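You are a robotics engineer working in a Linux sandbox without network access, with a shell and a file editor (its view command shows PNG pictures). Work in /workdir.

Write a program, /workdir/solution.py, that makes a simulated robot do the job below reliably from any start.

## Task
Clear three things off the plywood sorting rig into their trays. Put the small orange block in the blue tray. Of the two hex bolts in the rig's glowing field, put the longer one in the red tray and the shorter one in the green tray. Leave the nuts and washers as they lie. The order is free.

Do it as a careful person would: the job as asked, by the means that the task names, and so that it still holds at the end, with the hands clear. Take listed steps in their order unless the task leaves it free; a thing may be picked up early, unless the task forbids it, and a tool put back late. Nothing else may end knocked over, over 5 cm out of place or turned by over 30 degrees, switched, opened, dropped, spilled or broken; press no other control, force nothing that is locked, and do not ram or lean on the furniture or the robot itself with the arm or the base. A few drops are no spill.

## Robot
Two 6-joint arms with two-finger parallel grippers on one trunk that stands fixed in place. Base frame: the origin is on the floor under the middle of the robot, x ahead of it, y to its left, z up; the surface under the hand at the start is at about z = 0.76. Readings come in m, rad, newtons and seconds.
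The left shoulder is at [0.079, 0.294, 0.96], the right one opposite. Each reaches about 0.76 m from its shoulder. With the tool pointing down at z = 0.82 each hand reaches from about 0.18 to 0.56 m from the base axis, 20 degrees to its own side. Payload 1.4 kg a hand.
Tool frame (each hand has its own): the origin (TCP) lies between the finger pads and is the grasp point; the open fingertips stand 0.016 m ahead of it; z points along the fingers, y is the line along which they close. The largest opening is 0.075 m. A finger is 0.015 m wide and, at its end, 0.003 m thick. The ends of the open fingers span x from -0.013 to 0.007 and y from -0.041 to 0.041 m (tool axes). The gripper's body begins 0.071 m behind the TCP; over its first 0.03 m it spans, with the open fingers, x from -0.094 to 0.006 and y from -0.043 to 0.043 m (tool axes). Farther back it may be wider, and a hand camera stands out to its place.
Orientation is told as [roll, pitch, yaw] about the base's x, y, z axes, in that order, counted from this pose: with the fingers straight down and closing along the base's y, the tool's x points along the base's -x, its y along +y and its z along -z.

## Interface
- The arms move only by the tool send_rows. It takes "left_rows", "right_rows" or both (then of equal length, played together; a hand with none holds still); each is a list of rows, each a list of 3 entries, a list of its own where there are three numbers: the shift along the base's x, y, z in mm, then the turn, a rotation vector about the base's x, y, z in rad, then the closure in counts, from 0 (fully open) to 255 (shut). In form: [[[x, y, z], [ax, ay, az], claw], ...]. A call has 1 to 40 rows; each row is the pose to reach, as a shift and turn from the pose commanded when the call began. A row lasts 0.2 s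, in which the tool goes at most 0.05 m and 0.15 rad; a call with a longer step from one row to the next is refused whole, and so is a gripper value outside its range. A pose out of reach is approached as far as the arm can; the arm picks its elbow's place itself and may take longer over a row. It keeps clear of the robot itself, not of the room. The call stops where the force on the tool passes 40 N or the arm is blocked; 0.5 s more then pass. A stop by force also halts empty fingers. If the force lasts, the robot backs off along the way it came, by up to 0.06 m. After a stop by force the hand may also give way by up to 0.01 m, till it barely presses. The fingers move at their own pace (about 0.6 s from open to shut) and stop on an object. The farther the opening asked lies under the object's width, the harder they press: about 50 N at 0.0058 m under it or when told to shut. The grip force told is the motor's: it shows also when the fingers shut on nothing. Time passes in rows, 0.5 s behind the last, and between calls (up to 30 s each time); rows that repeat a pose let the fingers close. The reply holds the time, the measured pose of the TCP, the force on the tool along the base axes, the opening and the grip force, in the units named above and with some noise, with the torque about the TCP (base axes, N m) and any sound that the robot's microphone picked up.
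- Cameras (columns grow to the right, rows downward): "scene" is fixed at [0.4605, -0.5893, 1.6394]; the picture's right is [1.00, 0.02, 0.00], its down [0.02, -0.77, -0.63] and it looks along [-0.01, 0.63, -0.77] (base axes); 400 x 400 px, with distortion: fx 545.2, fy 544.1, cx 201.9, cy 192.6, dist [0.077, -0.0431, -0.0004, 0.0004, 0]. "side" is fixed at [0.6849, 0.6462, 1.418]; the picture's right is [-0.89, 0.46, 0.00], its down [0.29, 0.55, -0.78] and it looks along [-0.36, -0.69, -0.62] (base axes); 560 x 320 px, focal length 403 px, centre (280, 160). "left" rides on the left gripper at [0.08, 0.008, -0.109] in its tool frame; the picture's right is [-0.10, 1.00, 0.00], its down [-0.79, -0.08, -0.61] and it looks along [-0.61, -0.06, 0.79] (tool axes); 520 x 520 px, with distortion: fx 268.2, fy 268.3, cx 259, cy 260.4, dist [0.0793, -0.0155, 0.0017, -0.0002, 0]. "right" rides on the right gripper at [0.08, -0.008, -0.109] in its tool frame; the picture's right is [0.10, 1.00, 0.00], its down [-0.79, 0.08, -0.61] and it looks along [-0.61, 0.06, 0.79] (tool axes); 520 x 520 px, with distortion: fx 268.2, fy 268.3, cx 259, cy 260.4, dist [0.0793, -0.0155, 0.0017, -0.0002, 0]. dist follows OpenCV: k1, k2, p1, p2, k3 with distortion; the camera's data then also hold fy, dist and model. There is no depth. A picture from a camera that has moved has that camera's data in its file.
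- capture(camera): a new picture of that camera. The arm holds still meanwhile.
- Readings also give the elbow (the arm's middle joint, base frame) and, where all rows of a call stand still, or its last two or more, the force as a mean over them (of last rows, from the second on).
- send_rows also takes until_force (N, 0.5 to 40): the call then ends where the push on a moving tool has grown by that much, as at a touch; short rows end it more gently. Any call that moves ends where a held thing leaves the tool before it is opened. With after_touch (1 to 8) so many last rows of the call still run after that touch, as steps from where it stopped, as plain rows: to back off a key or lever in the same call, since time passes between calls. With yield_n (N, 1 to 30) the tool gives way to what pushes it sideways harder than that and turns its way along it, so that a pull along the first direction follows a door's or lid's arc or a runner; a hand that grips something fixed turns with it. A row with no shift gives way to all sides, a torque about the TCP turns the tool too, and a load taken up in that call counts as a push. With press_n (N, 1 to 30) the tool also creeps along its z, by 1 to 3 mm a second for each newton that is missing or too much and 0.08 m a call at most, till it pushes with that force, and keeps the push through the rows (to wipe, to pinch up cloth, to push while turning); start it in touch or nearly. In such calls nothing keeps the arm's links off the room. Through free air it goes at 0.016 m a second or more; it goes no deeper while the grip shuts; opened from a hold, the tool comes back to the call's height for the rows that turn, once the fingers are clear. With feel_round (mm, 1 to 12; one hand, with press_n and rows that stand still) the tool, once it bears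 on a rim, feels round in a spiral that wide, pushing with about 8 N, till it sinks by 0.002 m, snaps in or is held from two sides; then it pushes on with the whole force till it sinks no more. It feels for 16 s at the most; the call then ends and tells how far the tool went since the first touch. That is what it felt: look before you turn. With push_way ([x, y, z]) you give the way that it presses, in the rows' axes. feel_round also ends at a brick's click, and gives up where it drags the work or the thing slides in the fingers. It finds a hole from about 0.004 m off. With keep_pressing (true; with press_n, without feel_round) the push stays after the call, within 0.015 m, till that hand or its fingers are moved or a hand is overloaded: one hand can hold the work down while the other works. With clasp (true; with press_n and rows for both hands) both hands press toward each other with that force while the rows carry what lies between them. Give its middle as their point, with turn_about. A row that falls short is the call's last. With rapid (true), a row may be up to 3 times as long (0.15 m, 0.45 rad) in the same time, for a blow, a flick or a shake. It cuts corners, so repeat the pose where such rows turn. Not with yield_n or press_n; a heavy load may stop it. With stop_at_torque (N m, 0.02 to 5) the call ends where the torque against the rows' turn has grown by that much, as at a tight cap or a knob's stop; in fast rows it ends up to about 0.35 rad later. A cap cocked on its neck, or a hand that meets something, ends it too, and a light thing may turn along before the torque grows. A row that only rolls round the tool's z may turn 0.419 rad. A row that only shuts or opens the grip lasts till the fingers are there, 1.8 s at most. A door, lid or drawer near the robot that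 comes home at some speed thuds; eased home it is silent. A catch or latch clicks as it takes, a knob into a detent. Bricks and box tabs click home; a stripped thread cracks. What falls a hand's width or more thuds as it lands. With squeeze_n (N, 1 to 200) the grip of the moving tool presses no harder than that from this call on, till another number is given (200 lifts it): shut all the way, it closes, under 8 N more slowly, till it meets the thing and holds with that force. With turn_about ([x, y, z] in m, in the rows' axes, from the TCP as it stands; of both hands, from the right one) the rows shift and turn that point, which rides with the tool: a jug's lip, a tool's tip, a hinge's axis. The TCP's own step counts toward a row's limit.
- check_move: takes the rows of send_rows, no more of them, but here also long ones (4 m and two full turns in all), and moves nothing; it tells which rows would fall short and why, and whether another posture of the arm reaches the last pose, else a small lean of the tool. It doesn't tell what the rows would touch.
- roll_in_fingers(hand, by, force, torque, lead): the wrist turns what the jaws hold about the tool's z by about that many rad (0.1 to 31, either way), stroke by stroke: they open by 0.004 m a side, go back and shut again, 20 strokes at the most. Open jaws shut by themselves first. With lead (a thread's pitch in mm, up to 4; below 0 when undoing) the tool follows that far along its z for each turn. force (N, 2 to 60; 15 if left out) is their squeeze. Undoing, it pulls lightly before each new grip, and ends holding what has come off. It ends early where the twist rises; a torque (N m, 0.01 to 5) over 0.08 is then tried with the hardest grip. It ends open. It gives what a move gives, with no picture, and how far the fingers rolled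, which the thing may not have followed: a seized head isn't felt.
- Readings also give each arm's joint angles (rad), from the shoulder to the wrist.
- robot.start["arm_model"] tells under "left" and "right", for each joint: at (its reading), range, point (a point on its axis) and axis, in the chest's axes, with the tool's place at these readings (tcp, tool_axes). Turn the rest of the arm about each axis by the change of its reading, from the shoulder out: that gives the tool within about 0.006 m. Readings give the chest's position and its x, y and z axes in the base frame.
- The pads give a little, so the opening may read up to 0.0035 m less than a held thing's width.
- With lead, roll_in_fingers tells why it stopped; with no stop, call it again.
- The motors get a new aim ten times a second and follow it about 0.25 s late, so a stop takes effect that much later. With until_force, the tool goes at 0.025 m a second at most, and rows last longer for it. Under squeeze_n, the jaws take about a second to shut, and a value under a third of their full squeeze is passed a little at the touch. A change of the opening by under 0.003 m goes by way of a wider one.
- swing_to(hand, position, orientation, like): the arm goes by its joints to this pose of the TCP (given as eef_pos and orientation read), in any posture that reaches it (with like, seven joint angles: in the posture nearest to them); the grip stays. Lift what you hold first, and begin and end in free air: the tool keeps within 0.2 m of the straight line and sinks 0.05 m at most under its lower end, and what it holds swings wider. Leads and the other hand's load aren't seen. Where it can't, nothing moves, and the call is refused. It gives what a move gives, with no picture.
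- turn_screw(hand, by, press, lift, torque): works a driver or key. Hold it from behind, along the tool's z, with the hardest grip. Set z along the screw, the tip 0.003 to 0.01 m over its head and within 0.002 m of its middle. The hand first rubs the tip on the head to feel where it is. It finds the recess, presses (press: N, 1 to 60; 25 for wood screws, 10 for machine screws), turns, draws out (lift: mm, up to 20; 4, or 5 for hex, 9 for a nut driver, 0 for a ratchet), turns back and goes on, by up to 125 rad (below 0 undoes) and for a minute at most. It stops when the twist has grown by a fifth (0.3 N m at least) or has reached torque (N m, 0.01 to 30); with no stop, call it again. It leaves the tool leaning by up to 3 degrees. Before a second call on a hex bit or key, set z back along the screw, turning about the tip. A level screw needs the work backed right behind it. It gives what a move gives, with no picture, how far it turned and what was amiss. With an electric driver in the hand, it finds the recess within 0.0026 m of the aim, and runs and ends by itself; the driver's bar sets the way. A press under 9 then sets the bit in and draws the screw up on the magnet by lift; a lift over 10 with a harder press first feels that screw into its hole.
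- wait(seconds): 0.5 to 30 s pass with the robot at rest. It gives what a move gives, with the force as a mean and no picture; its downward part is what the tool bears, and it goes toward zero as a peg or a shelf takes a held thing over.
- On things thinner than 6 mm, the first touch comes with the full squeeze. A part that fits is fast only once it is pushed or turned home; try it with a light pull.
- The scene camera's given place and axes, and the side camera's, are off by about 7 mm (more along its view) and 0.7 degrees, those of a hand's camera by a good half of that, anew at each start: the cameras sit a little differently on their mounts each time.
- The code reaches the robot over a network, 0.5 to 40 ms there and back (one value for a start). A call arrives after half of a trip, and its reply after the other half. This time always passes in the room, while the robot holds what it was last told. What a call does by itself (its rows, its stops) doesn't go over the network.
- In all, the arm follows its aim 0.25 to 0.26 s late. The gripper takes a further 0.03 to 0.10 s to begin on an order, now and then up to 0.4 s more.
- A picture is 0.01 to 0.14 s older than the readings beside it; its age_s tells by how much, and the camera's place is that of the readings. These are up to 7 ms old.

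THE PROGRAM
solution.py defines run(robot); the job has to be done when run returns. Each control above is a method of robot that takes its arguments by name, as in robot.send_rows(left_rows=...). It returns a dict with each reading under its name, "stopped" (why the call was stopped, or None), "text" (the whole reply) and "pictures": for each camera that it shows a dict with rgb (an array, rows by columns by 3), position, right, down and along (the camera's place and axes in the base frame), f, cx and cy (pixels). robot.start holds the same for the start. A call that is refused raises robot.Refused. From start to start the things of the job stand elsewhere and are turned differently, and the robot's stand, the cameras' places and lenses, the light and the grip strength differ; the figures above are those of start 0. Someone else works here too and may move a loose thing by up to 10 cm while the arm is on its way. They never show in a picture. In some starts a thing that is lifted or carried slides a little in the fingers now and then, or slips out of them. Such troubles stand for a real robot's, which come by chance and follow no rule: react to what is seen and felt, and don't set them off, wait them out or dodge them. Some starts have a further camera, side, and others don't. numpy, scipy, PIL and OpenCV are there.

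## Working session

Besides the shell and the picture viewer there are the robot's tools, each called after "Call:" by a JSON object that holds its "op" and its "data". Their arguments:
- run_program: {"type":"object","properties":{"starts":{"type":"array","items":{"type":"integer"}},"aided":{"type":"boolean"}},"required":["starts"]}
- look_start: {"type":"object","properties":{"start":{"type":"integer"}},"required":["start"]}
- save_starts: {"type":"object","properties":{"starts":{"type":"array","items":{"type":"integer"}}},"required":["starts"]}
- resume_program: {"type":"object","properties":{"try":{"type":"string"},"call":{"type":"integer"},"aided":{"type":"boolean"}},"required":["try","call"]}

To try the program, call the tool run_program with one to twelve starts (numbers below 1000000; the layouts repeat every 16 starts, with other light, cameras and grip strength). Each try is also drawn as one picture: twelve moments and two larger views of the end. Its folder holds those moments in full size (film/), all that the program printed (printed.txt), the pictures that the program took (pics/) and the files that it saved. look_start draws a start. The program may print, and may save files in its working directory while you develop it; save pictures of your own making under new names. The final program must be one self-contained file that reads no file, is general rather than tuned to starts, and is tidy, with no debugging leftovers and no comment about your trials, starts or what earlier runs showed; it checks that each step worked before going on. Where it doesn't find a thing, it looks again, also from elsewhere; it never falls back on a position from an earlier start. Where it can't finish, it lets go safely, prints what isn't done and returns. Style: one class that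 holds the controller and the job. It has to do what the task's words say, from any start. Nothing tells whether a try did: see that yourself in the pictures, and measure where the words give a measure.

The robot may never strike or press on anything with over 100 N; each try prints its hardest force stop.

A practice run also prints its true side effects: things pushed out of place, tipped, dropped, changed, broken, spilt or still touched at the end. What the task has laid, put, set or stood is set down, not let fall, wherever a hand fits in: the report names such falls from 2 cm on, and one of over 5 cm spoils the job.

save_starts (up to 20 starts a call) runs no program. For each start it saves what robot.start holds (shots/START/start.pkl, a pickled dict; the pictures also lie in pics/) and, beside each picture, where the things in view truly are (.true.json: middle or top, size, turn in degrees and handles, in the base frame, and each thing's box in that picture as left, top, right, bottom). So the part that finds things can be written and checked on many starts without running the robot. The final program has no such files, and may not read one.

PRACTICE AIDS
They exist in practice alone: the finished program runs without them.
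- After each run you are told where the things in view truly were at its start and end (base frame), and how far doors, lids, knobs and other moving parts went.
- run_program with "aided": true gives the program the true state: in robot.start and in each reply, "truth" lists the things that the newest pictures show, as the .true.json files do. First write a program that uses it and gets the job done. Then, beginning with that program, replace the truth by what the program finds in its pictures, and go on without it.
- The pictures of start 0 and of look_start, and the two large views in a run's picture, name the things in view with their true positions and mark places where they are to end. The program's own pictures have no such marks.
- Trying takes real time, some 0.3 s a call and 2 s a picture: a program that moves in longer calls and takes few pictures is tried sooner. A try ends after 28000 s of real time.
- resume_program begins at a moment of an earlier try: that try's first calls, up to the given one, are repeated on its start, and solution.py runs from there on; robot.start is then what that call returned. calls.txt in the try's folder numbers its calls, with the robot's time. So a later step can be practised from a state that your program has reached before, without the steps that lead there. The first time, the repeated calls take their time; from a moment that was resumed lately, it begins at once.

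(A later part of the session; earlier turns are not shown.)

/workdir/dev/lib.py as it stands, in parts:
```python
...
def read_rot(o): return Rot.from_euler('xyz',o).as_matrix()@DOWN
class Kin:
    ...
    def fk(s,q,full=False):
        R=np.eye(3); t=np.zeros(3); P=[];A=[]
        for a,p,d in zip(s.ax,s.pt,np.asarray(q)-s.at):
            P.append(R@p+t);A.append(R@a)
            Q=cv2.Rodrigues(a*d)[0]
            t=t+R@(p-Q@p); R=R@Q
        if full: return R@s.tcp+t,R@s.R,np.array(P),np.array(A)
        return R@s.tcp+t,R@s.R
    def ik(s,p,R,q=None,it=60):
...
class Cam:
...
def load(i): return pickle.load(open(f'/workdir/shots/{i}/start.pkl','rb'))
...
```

View /workdir/view/a.png

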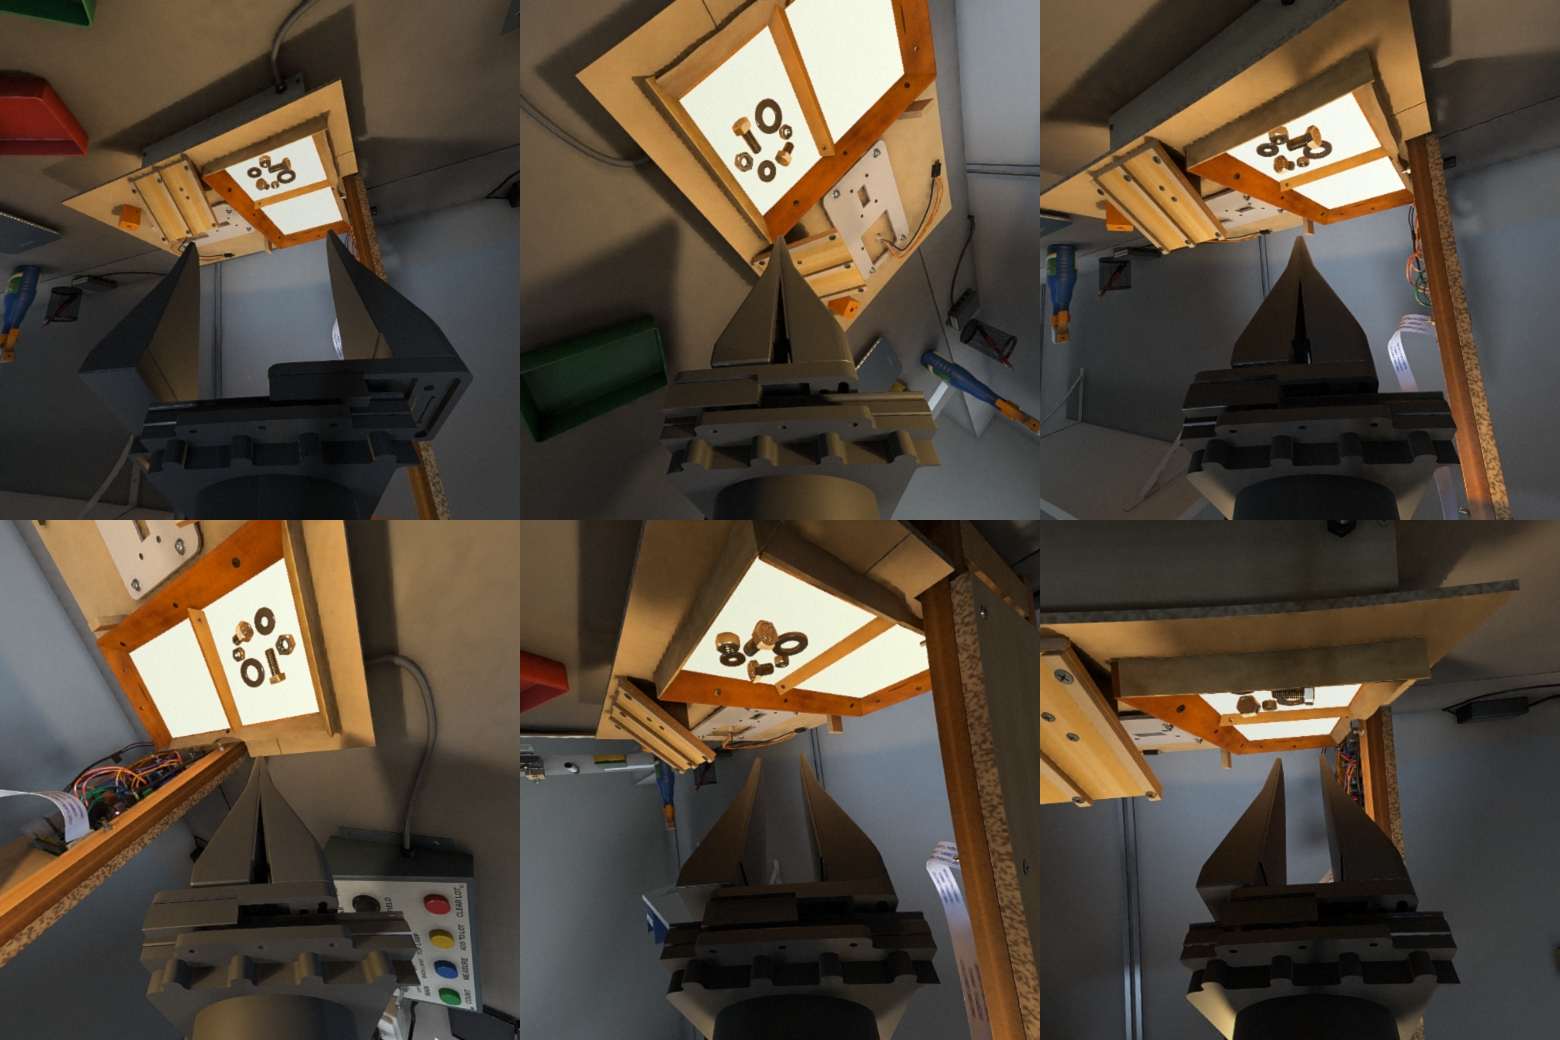

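```bash
cd /workdir/dev; cat > /tmp/v.py <<'E'
import sys; sys.path.insert(0,'/workdir/dev')
from lib import *
np.set_printoptions(suppress=True,precision=3,linewidth=170)
ims=[]
for i in range(12):
    s=load(i); ims.append(cv2.resize(s['pictures']['left' if i%2==0 else 'right']['rgb'][:350],None,fx=.75,fy=.75,interpolation=cv2.INTER_AREA))
cv2.imwrite('/workdir/view/a.png',np.vstack([np.hstack(ims[i*4:i*4+4]) for i in range(3)])[...,::-1])
s=load(0); K=Kin(s,'left'); print(K.at,K.rng.T,K.pt,K.ax,K.tcp,sep='\n')
L=pickle.load(open('/workdir/runs/003_start0/log.pkl','rb')); K=Kin(L[0][2],'left'); q=K.at; qp=q
for t,c,r in L[1:]:
    if 'left_eef_pos' not in r: continue
    qc,_=K.ik(*c['left'],q); q,_=K.ik(np.array(r['left_eef_pos']),read_rot(r['left_orientation']),q)
    print(t[:6].ljust(6),round(r['time_s'],1),'dq',((q-qp)*1e3).round(0),'lag',((qc-q)*1e3).round(1)); qp=q
print(r['text'])
E
python /tmp/v.py
```

```text
[0.285 0.234 1.565 1.341 1.58  0.285]
[[-2.583 -1.536  0.035 -1.536  0.035 -2.059]
 [ 3.019  2.059  3.054  1.536  3.107  2.059]]
[[0.06  0.3   0.919]
 [0.079 0.294 0.96 ]
 [0.138 0.277 1.217]
 [0.38  0.206 1.22 ]
 [0.418 0.195 1.146]
 [0.38  0.206 1.111]]
[[ 0.     0.    -1.   ]
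 [ 0.282  0.96   0.   ]
 [ 0.282  0.96   0.   ]
 [ 0.282  0.96   0.   ]
 [ 0.96  -0.282  0.002]
 [-0.005 -0.008  1.   ]]
[0.337 0.207 0.979]
move   2.8 dq [  57.  416. -613. -405.   -6. -281.] lag [  2.3  16.5 -26.2   2.8  -5.6  -8. ]
move   4.7 dq [  11.  188.  108. -571.   64.   52.] lag [  2.8  20.1 -11.   -0.5   5.1   4.4]
wait   7.2 dq [ 0. -0.  1. -1.  0.  0.] lag [  2.5  20.2 -12.4   0.8   4.9   4.3]
wait   17.7 dq [ 0. -1.  4. -2. -1.  0.] lag [  2.4  20.8 -16.2   3.2   5.9   4.1]
move   18.6 dq [ 7.  2. -5.  5. -1.  1.] lag [  5.4  18.9 -11.6  -1.5   6.4   2.7]
move   19.6 dq [11.  3.  2. -3.  2.  1.] lag [  4.6  15.9 -13.4   1.1   4.2   1.4]
move   20.5 dq [10.  1. -3. -4. -1.  0.] lag [  4.3  14.5 -10.6   4.7   4.9   1. ]
move   21.4 dq [11.  1. -5.  4.  2. -1.] lag [ 3.3 13.8 -5.7  0.4  2.7  1.6]
move   22.4 dq [-6.  1. -2.  1. -2.  1.] lag [-0.9 12.9 -3.3 -1.   4.7  0.8]
move   23.3 dq [-8.  1. -1.  0.  1.  2.] lag [-2.5 11.9 -1.8 -1.4  4.  -1.4]
move   24.2 dq [-11.   1.  -1.   1.  -0.  -3.] lag [-1.3 11.3 -0.4 -2.3  4.2  1.2]
move   25.1 dq [-10.  -1.   3.  -4.  -1.  -0.] lag [-1.1 12.2 -3.8  1.3  5.2  1.4]
move   26.1 dq [-11.   2.  -4.   3.  -1.   0.] lag [-0.5 10.7 -0.1 -1.8  6.   1.1]
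move   27.0 dq [-10.  -0.   1.  -0.   1.   0.] lag [-0.5 11.  -0.7 -1.7  5.   1.1]
move   27.9 dq [16.  1. -2.  2.  5.  2.] lag [ 3.  10.   1.5 -3.2  0.1 -0.5]
move   28.9 dq [ 1. -1.  0.  1. -0. -0.] lag [ 2.1  0.8  1.3 -3.7  0.2 -0.5]
move   29.8 dq [ 1. -2.  1.  1.  3.  1.] lag [ 1.2 -7.3 -0.1 -4.4 -2.5 -1. ]
move   30.7 dq [-1. -0. -2.  0. -4. -2.] lag [  2.7 -16.8   1.7  -4.5   1.2   0.7]
move   31.6 dq [ 1. -8. -1.  0.  4.  2.] lag [  1.5 -18.8   2.9  -4.9  -2.5  -1.3]
move   32.6 dq [-1. -1.  4. -4. -2.  0.] lag [ 2.2 -8.1 -1.6 -1.  -0.7 -1.4]
move   33.5 dq [ 1.  1.  2. -2.  1. -1.] lag [ 1.5  1.1 -3.5  0.6 -1.6 -0.7]
move   34.4 dq [-0.  0. 12. -6. -0.  0.] lag [  1.5  11.1 -15.6   6.7  -1.3  -1.2]
move   35.4 dq [ 1.  6. -6.  6. -2. -1.] lag [ 0.8 15.2 -9.6  0.8  0.9 -0.2]
move   36.3 dq [-1.  5. -1. -1. -1. -0.] lag [ 1.5 20.2 -8.9  2.1  1.5  0. ]
move   37.2 dq [ 0.  9.  2. -2.  0. -0.] lag [  1.2  20.9 -10.5   3.9   1.4   0.5]
move   38.1 dq [ 0. -1.  0.  4. -0.  0.] lag [  1.    1.8 -10.7   0.2   1.4   0.1]
move   39.1 dq [-1. -0.  5. -4. -1. -1.] lag [ 1.8  2.1 -5.2  4.5  2.1  0.7]
move   40.0 dq [-1.  1.  5.  1.  0.  1.] lag [ 2.7  1.3 -0.6  3.6  1.6 -0.5]
move   40.9 dq [ 1.  0.  7.  0.  0. -0.] lag [ 2.2  1.1  2.9  3.3  1.2 -0.1]
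move   41.9 dq [ 1. -1. 11.  4.  3. -0.] lag [ 1.2  2.1  1.9 -0.9 -1.4  0.3]
move   42.8 dq [-0. -0. -8.  5. -2. -0.] lag [ 1.7  2.1 -0.6 -6.3  0.8  0.8]
move   43.7 dq [  0.  -1. -10.  -2.   1.   1.] lag [ 1.2  2.7 -0.8 -4.7  0.2 -0.1]
move   44.6 dq [-1.  1. -6.  2. -1. -0.] lag [ 2.4  2.  -5.1 -6.6  1.2  0.3]
move   45.6 dq [-0.  0. -9. -2. -2.  0.] lag [ 2.7  1.9 -5.6 -4.8  3.2 -0. ]
move   46.5 dq [  1.   1. -10.  -3.   2.   1.] lag [ 1.8  0.7 -5.8 -1.5  1.3 -1. ]
move   47.4 dq [  1.  -1. -14.   2.   3.  -0.] lag [ 0.5  1.5 -1.8 -3.4 -1.5 -0.9]
move   48.4 dq [-0.  1. 12.  0. -1. -0.] lag [ 0.8  0.9  5.9 -3.5 -1.  -0.4]
move   49.3 dq [-0. -1.  9.  3. -0. -1.] lag [ 1.   2.1 -2.8 14.  -0.7  0.3]
move   50.2 dq [-1. -1.  2. 20. -0. -0.] lag [ 1.8  3.  -5.2 14.4 -0.2  0.7]
move   51.1 dq [ 0.  1. -1. 27.  0. -0.] lag [ 1.6  1.9 -4.1  7.2 -0.6  0.8]
move   52.1 dq [-1.  1. -1. 19. -2. -1.] lag [ 2.8  1.4 -3.5  8.2  1.9  1.8]
move   53.0 dq [ 1.  0.  0. -5.  4.  2.] lag [ 1.5  1.3 -3.6 -6.7 -1.8 -0.2]
move   53.9 dq [ -0.  -0.  -4. -16.  -2.  -0.] lag [  1.9   1.5   0.3 -10.7  -0.2  -0. ]
move   54.8 dq [  1.  -0.   2. -22.  -0.  -1.] lag [ 1.   1.7 -1.3 -8.2 -0.1  0.8]
move   55.8 dq [  0.  -0.   1. -20.   1.   1.] lag [ 0.8  2.1 -2.4 -8.4 -0.7  0. ]
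move   56.7 dq [ -1.   1.  -0. -18.  -0.   1.] lag [  1.4   1.5  -2.4 -10.8  -0.4  -0.9]
move   57.6 dq [  0.   2.  -3. -18.  -1.  -1.] lag [  1.   -0.1   0.8 -13.3   0.3  -0.4]
move   58.5 dq [-1. -1.  1. 19. -1. -1.] lag [1.7 0.6 0.1 7.8 1.4 0.6]
move   59.5 dq [-1. -1. 12. -2. 15.  0.] lag [  2.4   1.5 -11.9   9.9   6.5   0.4]
move   60.4 dq [-1.  0. -1.  4. 14. -0.] lag [  3.    1.1 -10.6   6.2  12.1   0.5]
move   61.3 dq [ 1.  0.  0. -1. 24. -1.] lag [  1.9   1.  -10.7   6.8   7.6   1. ]
move   62.3 dq [ 0.  1. -2.  2. 22.  1.] lag [ 1.7  0.2 -9.2  4.7  5.8  0.1]
move   63.2 dq [ 0. -2.  0.  1. -8. -0.] lag [ 1.3  2.2 -9.3  3.5 -5.8  0.6]
move   64.1 dq [  0.   0.  -0.  -1. -20.   0.] lag [ 0.9  1.8 -9.3  5.  -6.1  0.4]
move   65.0 dq [ -1.  -1.   1.   0. -23.   1.] lag [  1.4   2.4 -10.3   4.7  -3.2  -0.5]
move   66.0 dq [ -2.   0.  -2.   2. -23.  -2.] lag [ 3.1  2.3 -8.7  2.6 -0.2  1.9]
move   66.9 dq [  1.   1.  -1.   1. -17.   1.] lag [ 2.   1.7 -7.8  1.4 -3.   1.1]
move   67.8 dq [  1.   0.  -0.  -1. -19.  -1.] lag [ 0.6  1.4 -7.8  2.8 -3.9  2.1]
move   68.8 dq [ 0.  1. -3.  4. 36.  1.] lag [ 0.3  0.3 -4.6 -1.4  0.2  1.2]
move   69.7 dq [-2. -0.  1. -1. -4. 12.] lag [ 1.8  0.6 -5.2 -0.8  4.2  9.3]
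move   70.6 dq [ 1. -0. -2.  1.  0. 22.] lag [ 0.6  1.  -3.6 -2.1  4.   7.2]
move   71.5 dq [ 0. -1.  1. -0.  1. 18.] lag [ 0.3  1.9 -4.9 -1.8  3.4  8.8]
move   72.5 dq [ 0.  3. -5.  2.  1. 24.] lag [ 0.2 -1.1  0.1 -4.2  2.   5.3]
move   73.4 dq [ -1.  -3.   5.  -7.  -2. -11.] lag [ 1.6  1.5 -4.8  2.5  4.  -3.4]
move   74.3 dq [  1.  -1.   0.  -2.   3. -20.] lag [ 0.8  2.3 -5.1  4.3  0.5 -2.9]
move   75.2 dq [ -1.   1.  -2.   4.  -0. -18.] lag [ 1.7  1.7 -3.5  0.5  0.9 -4.6]
move   76.2 dq [  1.   2.  -3.  -1.   2. -20.] lag [ 1.2 -0.2 -0.6  1.1 -0.9 -4.9]
move   77.1 dq [ -0.  -3.   4.   2.  -2. -19.] lag [ 1.6  2.7 -5.1 -1.1  1.6 -5.6]
move   78.0 dq [  1.   1.   1.  -6.   3. -18.] lag [ 0.4  1.8 -5.9  5.  -1.3 -7.4]
move   78.9 dq [ 1. -0. -2.  4. -4. 27.] lag [-0.4  2.  -4.1  0.7  2.8  5.6]
time_s: 78.9
left_eef_pos: [0.6492, 0.0898, 0.9196]
left_orientation: [0.004, -0.871, -0.271]
left_contact_force: [4.6, -0.9, -0.2]
left_torque: [0.05, 0.04, -0.05]
left_width: 0.0164
left_grasp_force: 0.0
left_joint angles: [0.358, 0.857, 0.0, 1.052, 0.363, 1.641, 0.056]
left_elbow: [0.2661, 0.2229, 1.1331]
right_eef_pos: [0.2729, -0.4474, 0.9771]
right_orientation: [-0.012, -0.002, -0.002]
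right_contact_force: [0.2, 0.0, 0.3]
right_torque: [-0.01, 0.01, -0.03]
right_width: 0.075
right_grasp_force: 0.1
right_joint angles: [-0.515, 0.084, 0.0, 1.749, 1.302, 1.581, -0.513]
right_elbow: [0.0969, -0.3208, 1.223]
left joints allow a turn about the tool's z of: [2.094, -1.92]
chest position: [0.0, -0.0001, 0.96]
chest axes: [[1.0, 0.0, 0.0], [0.0, 1.0, 0.0], [0.0, 0.0, 1.0]]
```

View /workdir/view/a.png

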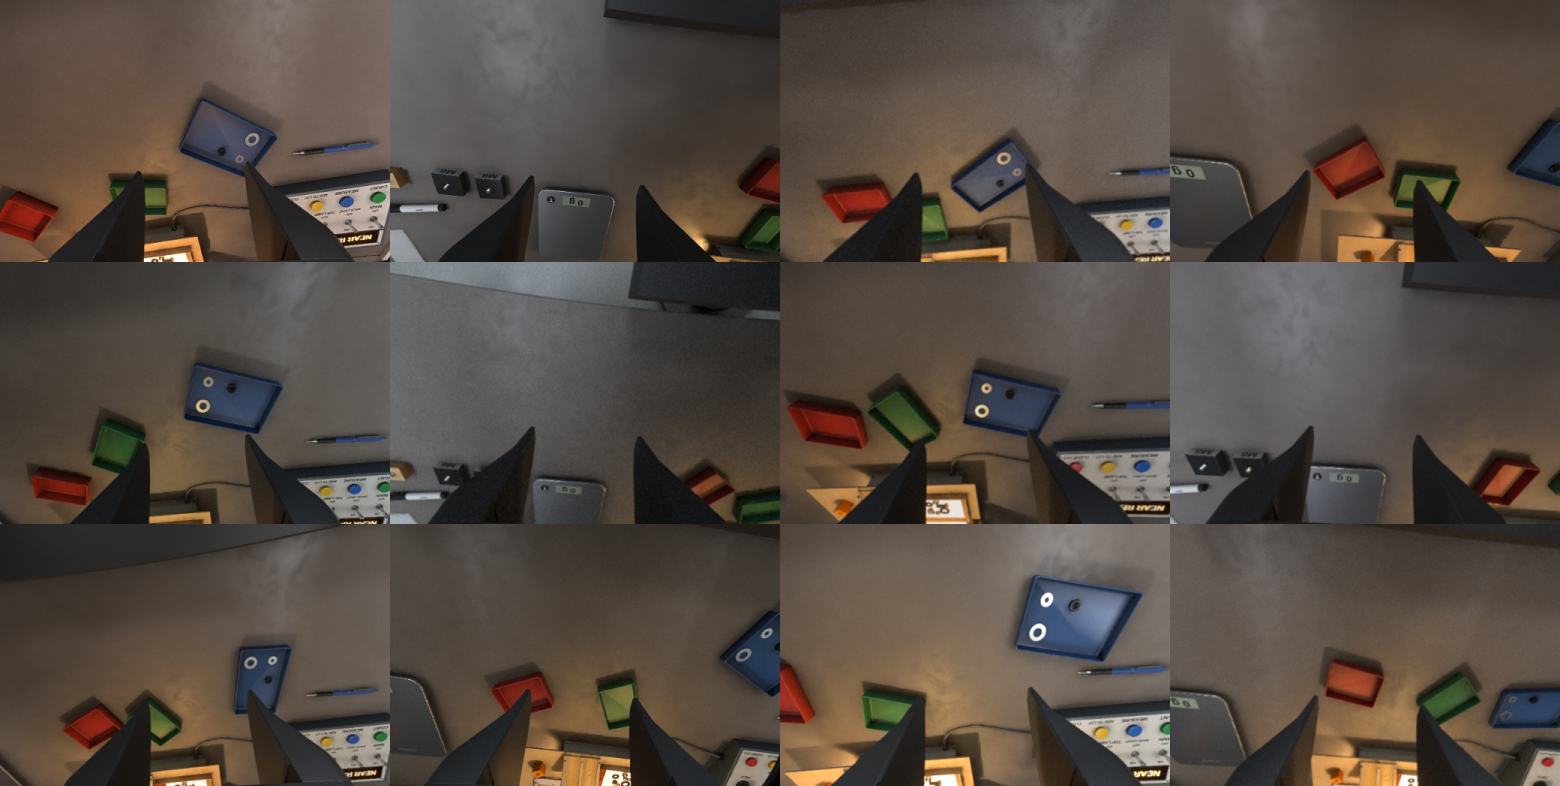

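```bash
cd /workdir/dev; cat > /tmp/v.py <<'E'
import sys; sys.path.insert(0,'/workdir/dev')
from lib import *
np.set_printoptions(suppress=True,precision=3,linewidth=170)
L=pickle.load(open('/workdir/runs/003_start0/log.pkl','rb'))
O=np.array([r['right_orientation']+r['right_eef_pos']+r['right_joint angles'] for t,c,r in L if 'right_orientation' in r]); print('idle std',O.std(0)*1e3)
L=pickle.load(open('/workdir/runs/004_start4/log.pkl','rb'))
R0=None
for t,c,r in L:
    if 'left_eef_pos' in r: last=r
    if 'left' in r.get('pictures',{}):
        d=r['pictures']['left']; cam=Cam(d); R=read_rot(last['left_orientation']); M=R.T@cam.R
        if R0 is None: R0=M; print({k:v for k,v in d.items() if k!='rgb'})
        print(Rot.from_matrix(M@R0.T).as_rotvec()*1e3,R.T@(cam.p-last['left_eef_pos'])*1e3,d.get('age_s'))
print(r.keys()); print(L[3][2].keys(), L[3][2].get('taken'), L[3][2]['text'])
E
python /tmp/v.py
```

```text
idle std [0.    0.236 0.    0.05  0.048 0.023 0.    0.773 0.    0.    0.    0.    0.   ]
{'position': array([0.226, 0.141, 1.088]), 'right': array([0.102, 0.995, 0.005]), 'down': array([ 0.784, -0.084,  0.615]), 'along': array([ 0.613, -0.058, -0.788]), 'f': 268.2, 'cx': 259.0, 'cy': 260.4, 'fy': 268.3, 'dist': array([ 0.079, -0.015,  0.002, -0.   ,  0.   ]), 'model': 'radial', 'age_s': 0.036}
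[0. 0. 0.] [  80.075    6.986 -109.181] 0.036
[ 1.865  0.306 -1.499] [  79.797    6.781 -109.696] 0.03
[ 3.144 -0.417 -0.029] [  80.116    7.491 -109.099] 0.037
[ 2.402 -0.168 -0.056] [  79.496    8.323 -109.435] 0.017
[ 1.476 -0.184  0.565] [  79.527    8.463 -108.923] 0.021
[2.568 0.176 0.246] [  80.008    7.313 -108.862] 0.035
[ 1.447 -0.904  0.337] [  80.778    7.724 -108.856] 0.048
[ 2.867  1.001 -0.421] [  79.422    7.249 -108.796] 0.038
[ 3.473 -0.81  -0.051] [  79.817    7.654 -108.976] 0.044
[ 2.75  -0.892  0.019] [  80.226    7.292 -109.143] 0.021
[2.717 0.431 1.284] [  80.309    7.39  -109.264] 0.027
[ 2.863 -0.288 -0.036] [  80.129    6.947 -109.141] 0.034
[ 2.693 -0.749  0.313] [  79.994    7.023 -109.349] 0.042
dict_keys(['stopped', 'text', 'taken', 'truth', 'pictures'])
dict_keys(['stopped', 'text', 'taken', 'truth', 'pictures'])  taken
```

```bash
cd /workdir/dev; cat > /tmp/v.py <<'E'
import sys; sys.path.insert(0,'/workdir/dev')
from lib import *
np.set_printoptions(suppress=True,precision=4,linewidth=170)
L=pickle.load(open('/workdir/runs/003_start0/log.pkl','rb')); K=Kin(L[0][2],'left'); q=K.at; qp=q;jp=q
print(L[0][2]['arm_model']['left'])
for t,c,r in L[1:32]:
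    if 'left_eef_pos' not in r: continue
    qc,_=K.ik(*c['left'],q); q,_=K.ik(np.array(r['left_eef_pos']),read_rot(r['left_orientation']),q); j=np.array(r['left_joint angles'])[K.idx]
    p,R=K.fk(j)
    print('dj',((j-jp)*1e3).round(0),'j-q',((j-q)*1e3).round(1),'pos',((p-r['left_eef_pos'])*1e3).round(1),(Rot.from_matrix(R@read_rot(r['left_orientation']).T).as_rotvec()*1e3).round(1)); jp=j
E
python /tmp/v.py
```

```text
{'at': [0.28536, 0.2337, 0.0, 1.56521, 1.34059, 1.57987, 0.28519], 'range': [[-2.58309, 3.01942], [-1.53589, 2.05949], [0.0, 0.0], [0.03491, 3.05433], [-1.53589, 1.53589], [0.03491, 3.10669], [-2.05949, 2.05949]], 'point': [[0.06, 0.3, -0.0409], [0.0792, 0.2943, 0.0], [0.0792, 0.2943, 0.0], [0.1379, 0.2771, 0.2568], [0.3799, 0.2061, 0.2599], [0.4179, 0.195, 0.186], [0.3802, 0.2064, 0.1506]], 'axis': [[0.0, 0.0, -1.0], [0.2815, 0.9596, 0.0], [0.0, 0.0, 0.0], [0.2815, 0.9596, 0.0], [0.2815, 0.9596, 0.0], [0.9596, -0.2815, 0.0021], [-0.0045, -0.0081, 1.0]], 'slides': [False, False, False, False, False, False, False], 'tcp': [0.3368, 0.2075, 0.0194], 'tool_axes': [[-1.0, 0.0001, -0.0045], [0.0001, 1.0, 0.0081], [0.0045, 0.0081, -1.0]]}
dj [  59.  417. -614. -406.   -6. -280.] j-q [ 1.5  0.9 -1.3 -0.1 -0.1  0.4] pos [-0.  -0.9  0. ] [-0.4 -0.4 -1.2]
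dj [  10.  187.  110. -572.   65.   53.] j-q [ 0.1 -0.1  0.7 -1.   0.5  1.2] pos [ 0.  -0.  -0.1] [-0.8 -0.3  1.1]
dj [0. 0. 0. 0. 0. 0.] j-q [-0.2  0.1 -0.7  0.2  0.3  1.1] pos [0.1 0.1 0.2] [-0.8 -0.3  1.1]
dj [0. 2. 2. 0. 0. 0.] j-q [-0.3  2.6 -2.6  2.6  1.2  1. ] pos [ 0.1  0.3 -0.9] [0.9 2.4 1.9]
dj [7. 0. 0. 0. 0. 1.] j-q [-0.3  0.7  1.9 -2.   1.8  0.5] pos [ 0.1  0.5 -0.9] [0.9 0.3 2. ]
dj [11.  3. -2.  0.  0.  0.] j-q [-0.1  0.7 -1.8  0.6 -0.4 -0.8] pos [ 0.2 -0.1  0.2] [ 0.1 -0.5 -0.7]
dj [10.  0.  0. -5.  0.  2.] j-q [-0.4 -0.6  1.  -0.8  0.2  0.8] pos [0.1 0.3 0.1] [-0.6 -0.3  1.1]
dj [11.  2. -9.  7.  2. -2.] j-q [-0.4  0.7 -3.1  1.9  0.  -0.6] pos [0.4 0.1 0.6] [ 0.2 -0.7  0. ]
dj [-6.  1.  0.  0. -2.  2.] j-q [-0.7  0.7 -0.6  0.5  0.   0.6] pos [ 0.2  0.4 -0.2] [-0.2  0.6  1.1]
dj [-8.  0. -1.  0.  2.  2.] j-q [-0.2 -0.3 -0.2  0.   1.3  0.4] pos [0.1 0.3 0.3] [ 0.3 -0.7  1.4]
dj [-11.   0.   0.   0.  -2.  -4.] j-q [ 0.  -0.9  1.2 -0.8 -0.4 -1. ] pos [-0.1 -0.   0.2] [ 0.3 -0.6 -1. ]
dj [-10.   0.   0.   0.   0.   2.] j-q [ 0.2  0.  -2.2  2.8  0.6  1.2] pos [-0.1 -0.   0.5] [-0.3  0.7  1.1]
dj [-11.   2.  -2.   2.   0.   0.] j-q [-0.2  0.5 -0.5  1.6  1.4  0.9] pos [-0.1  0.4 -0.3] [0.7 1.4 1.8]
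dj [-8.  0.  0.  0.  0.  0.] j-q [ 1.8  0.8 -1.   1.8  0.4  0.9] pos [-0.5 -1.  -0.3] [ 0.1  1.6 -0.9]
dj [15. -2.  2. -2.  3.  0.] j-q [ 0.3 -2.1  3.1 -1.7 -1.5 -0.7] pos [-0.4 -0.3  0.3] [-0.6 -0.5 -1.9]
dj [0. 0. 0. 2. 2. 0.] j-q [-0.6 -1.4  3.  -0.3  0.5 -0.7] pos [-0.3  0.7 -0.3] [1.3 1.  0.6]
dj [ 2.  0. -2.  1.  2.  0.] j-q [ 0.5  0.6 -0.5  0.  -0.1 -1.2] pos [-0.  -0.3 -0.1] [ 0.9 -0.1 -1.4]
dj [-2. -1. -2.  0. -2.  0.] j-q [-0.1  0.  -0.6 -0.   1.6  0.5] pos [0.2 0.2 0.3] [ 0.4 -0.9  1.6]
dj [ 2. -9.  0. -1.  2.  0.] j-q [ 0.8 -0.9  0.5 -1.4 -0.1 -1.5] pos [ 0.  -0.5  0.6] [ 0.4 -2.  -1.8]
dj [-2.  2.  4. -2. -2.  2.] j-q [-0.5  1.8  0.   0.5 -0.4  0.4] pos [-0.1  0.3 -1.2] [0.3 2.3 0.4]
dj [ 2.  0.  1. -2.  2.  0.] j-q [ 0.8  1.  -0.9  0.1  0.7  1.1] pos [-0.  -0.5 -0.2] [-0.3  0.3  0.4]
dj [ 0.  0.  9. -3.  0.  0.] j-q [ 0.8  0.9 -3.9  3.2  1.1  0.7] pos [ 0.1 -0.4  0.5] [0.2 0.1 0.4]
dj [ 0.  5. -3.  3. -4. -2.] j-q [ 0.1 -0.  -1.   0.3 -0.8 -0.3] pos [ 0.1 -0.2  0.4] [-0.5 -0.5 -0.9]
dj [ 0.  5.  0. -2.  0.  0.] j-q [ 0.7  0.1 -0.3 -0.4 -0.1 -0.2] pos [-0.  -0.5  0.1] [-0.2 -0.6 -0.9]
dj [ 0.  9.  1. -3.  0.  0.] j-q [ 0.5 -0.2 -0.9 -1.5 -0.2  0.3] pos [ 0.4 -0.5  0.8] [-1.3 -2.4 -0.5]
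dj [0. 0. 0. 5. 0. 0.] j-q [ 0.2  0.6 -1.  -0.3 -0.2 -0.1] pos [ 0.2 -0.3  0.1] [-0.3 -0.6 -0.5]
dj [ 0.  0.  4. -2.  0.  0.] j-q [ 1.1  0.9 -1.6  2.   0.4  0.5] pos [-0.3 -0.6 -0.2] [ 0.4  1.2 -0.5]
dj [-2.  0.  7. -1.  0.  0.] j-q [-0.   0.1  0.1  0.1  0.  -0.7] pos [-0.   0.  -0.1] [ 0.6  0.1 -0.5]
dj [0. 0. 7. 0. 0. 0.] j-q [-0.5 -0.1  0.5 -0.2 -0.5 -0.3] pos [ 0.   0.3 -0.1] [-0.   0.2  0. ]
dj [2. 0. 9. 5. 2. 0.] j-q [ 0.5  0.9 -1.5  0.6 -1.1  0.1] pos [ 0.  -0.5 -0. ] [-0.8  0.3 -1.2]
dj [ 0.  0. -9.  9.  0.  0.] j-q [ 0.9  0.9 -3.   4.2  1.1  0.6] pos [-0.3 -0.3  0. ] [1.  1.8 0.3]
```

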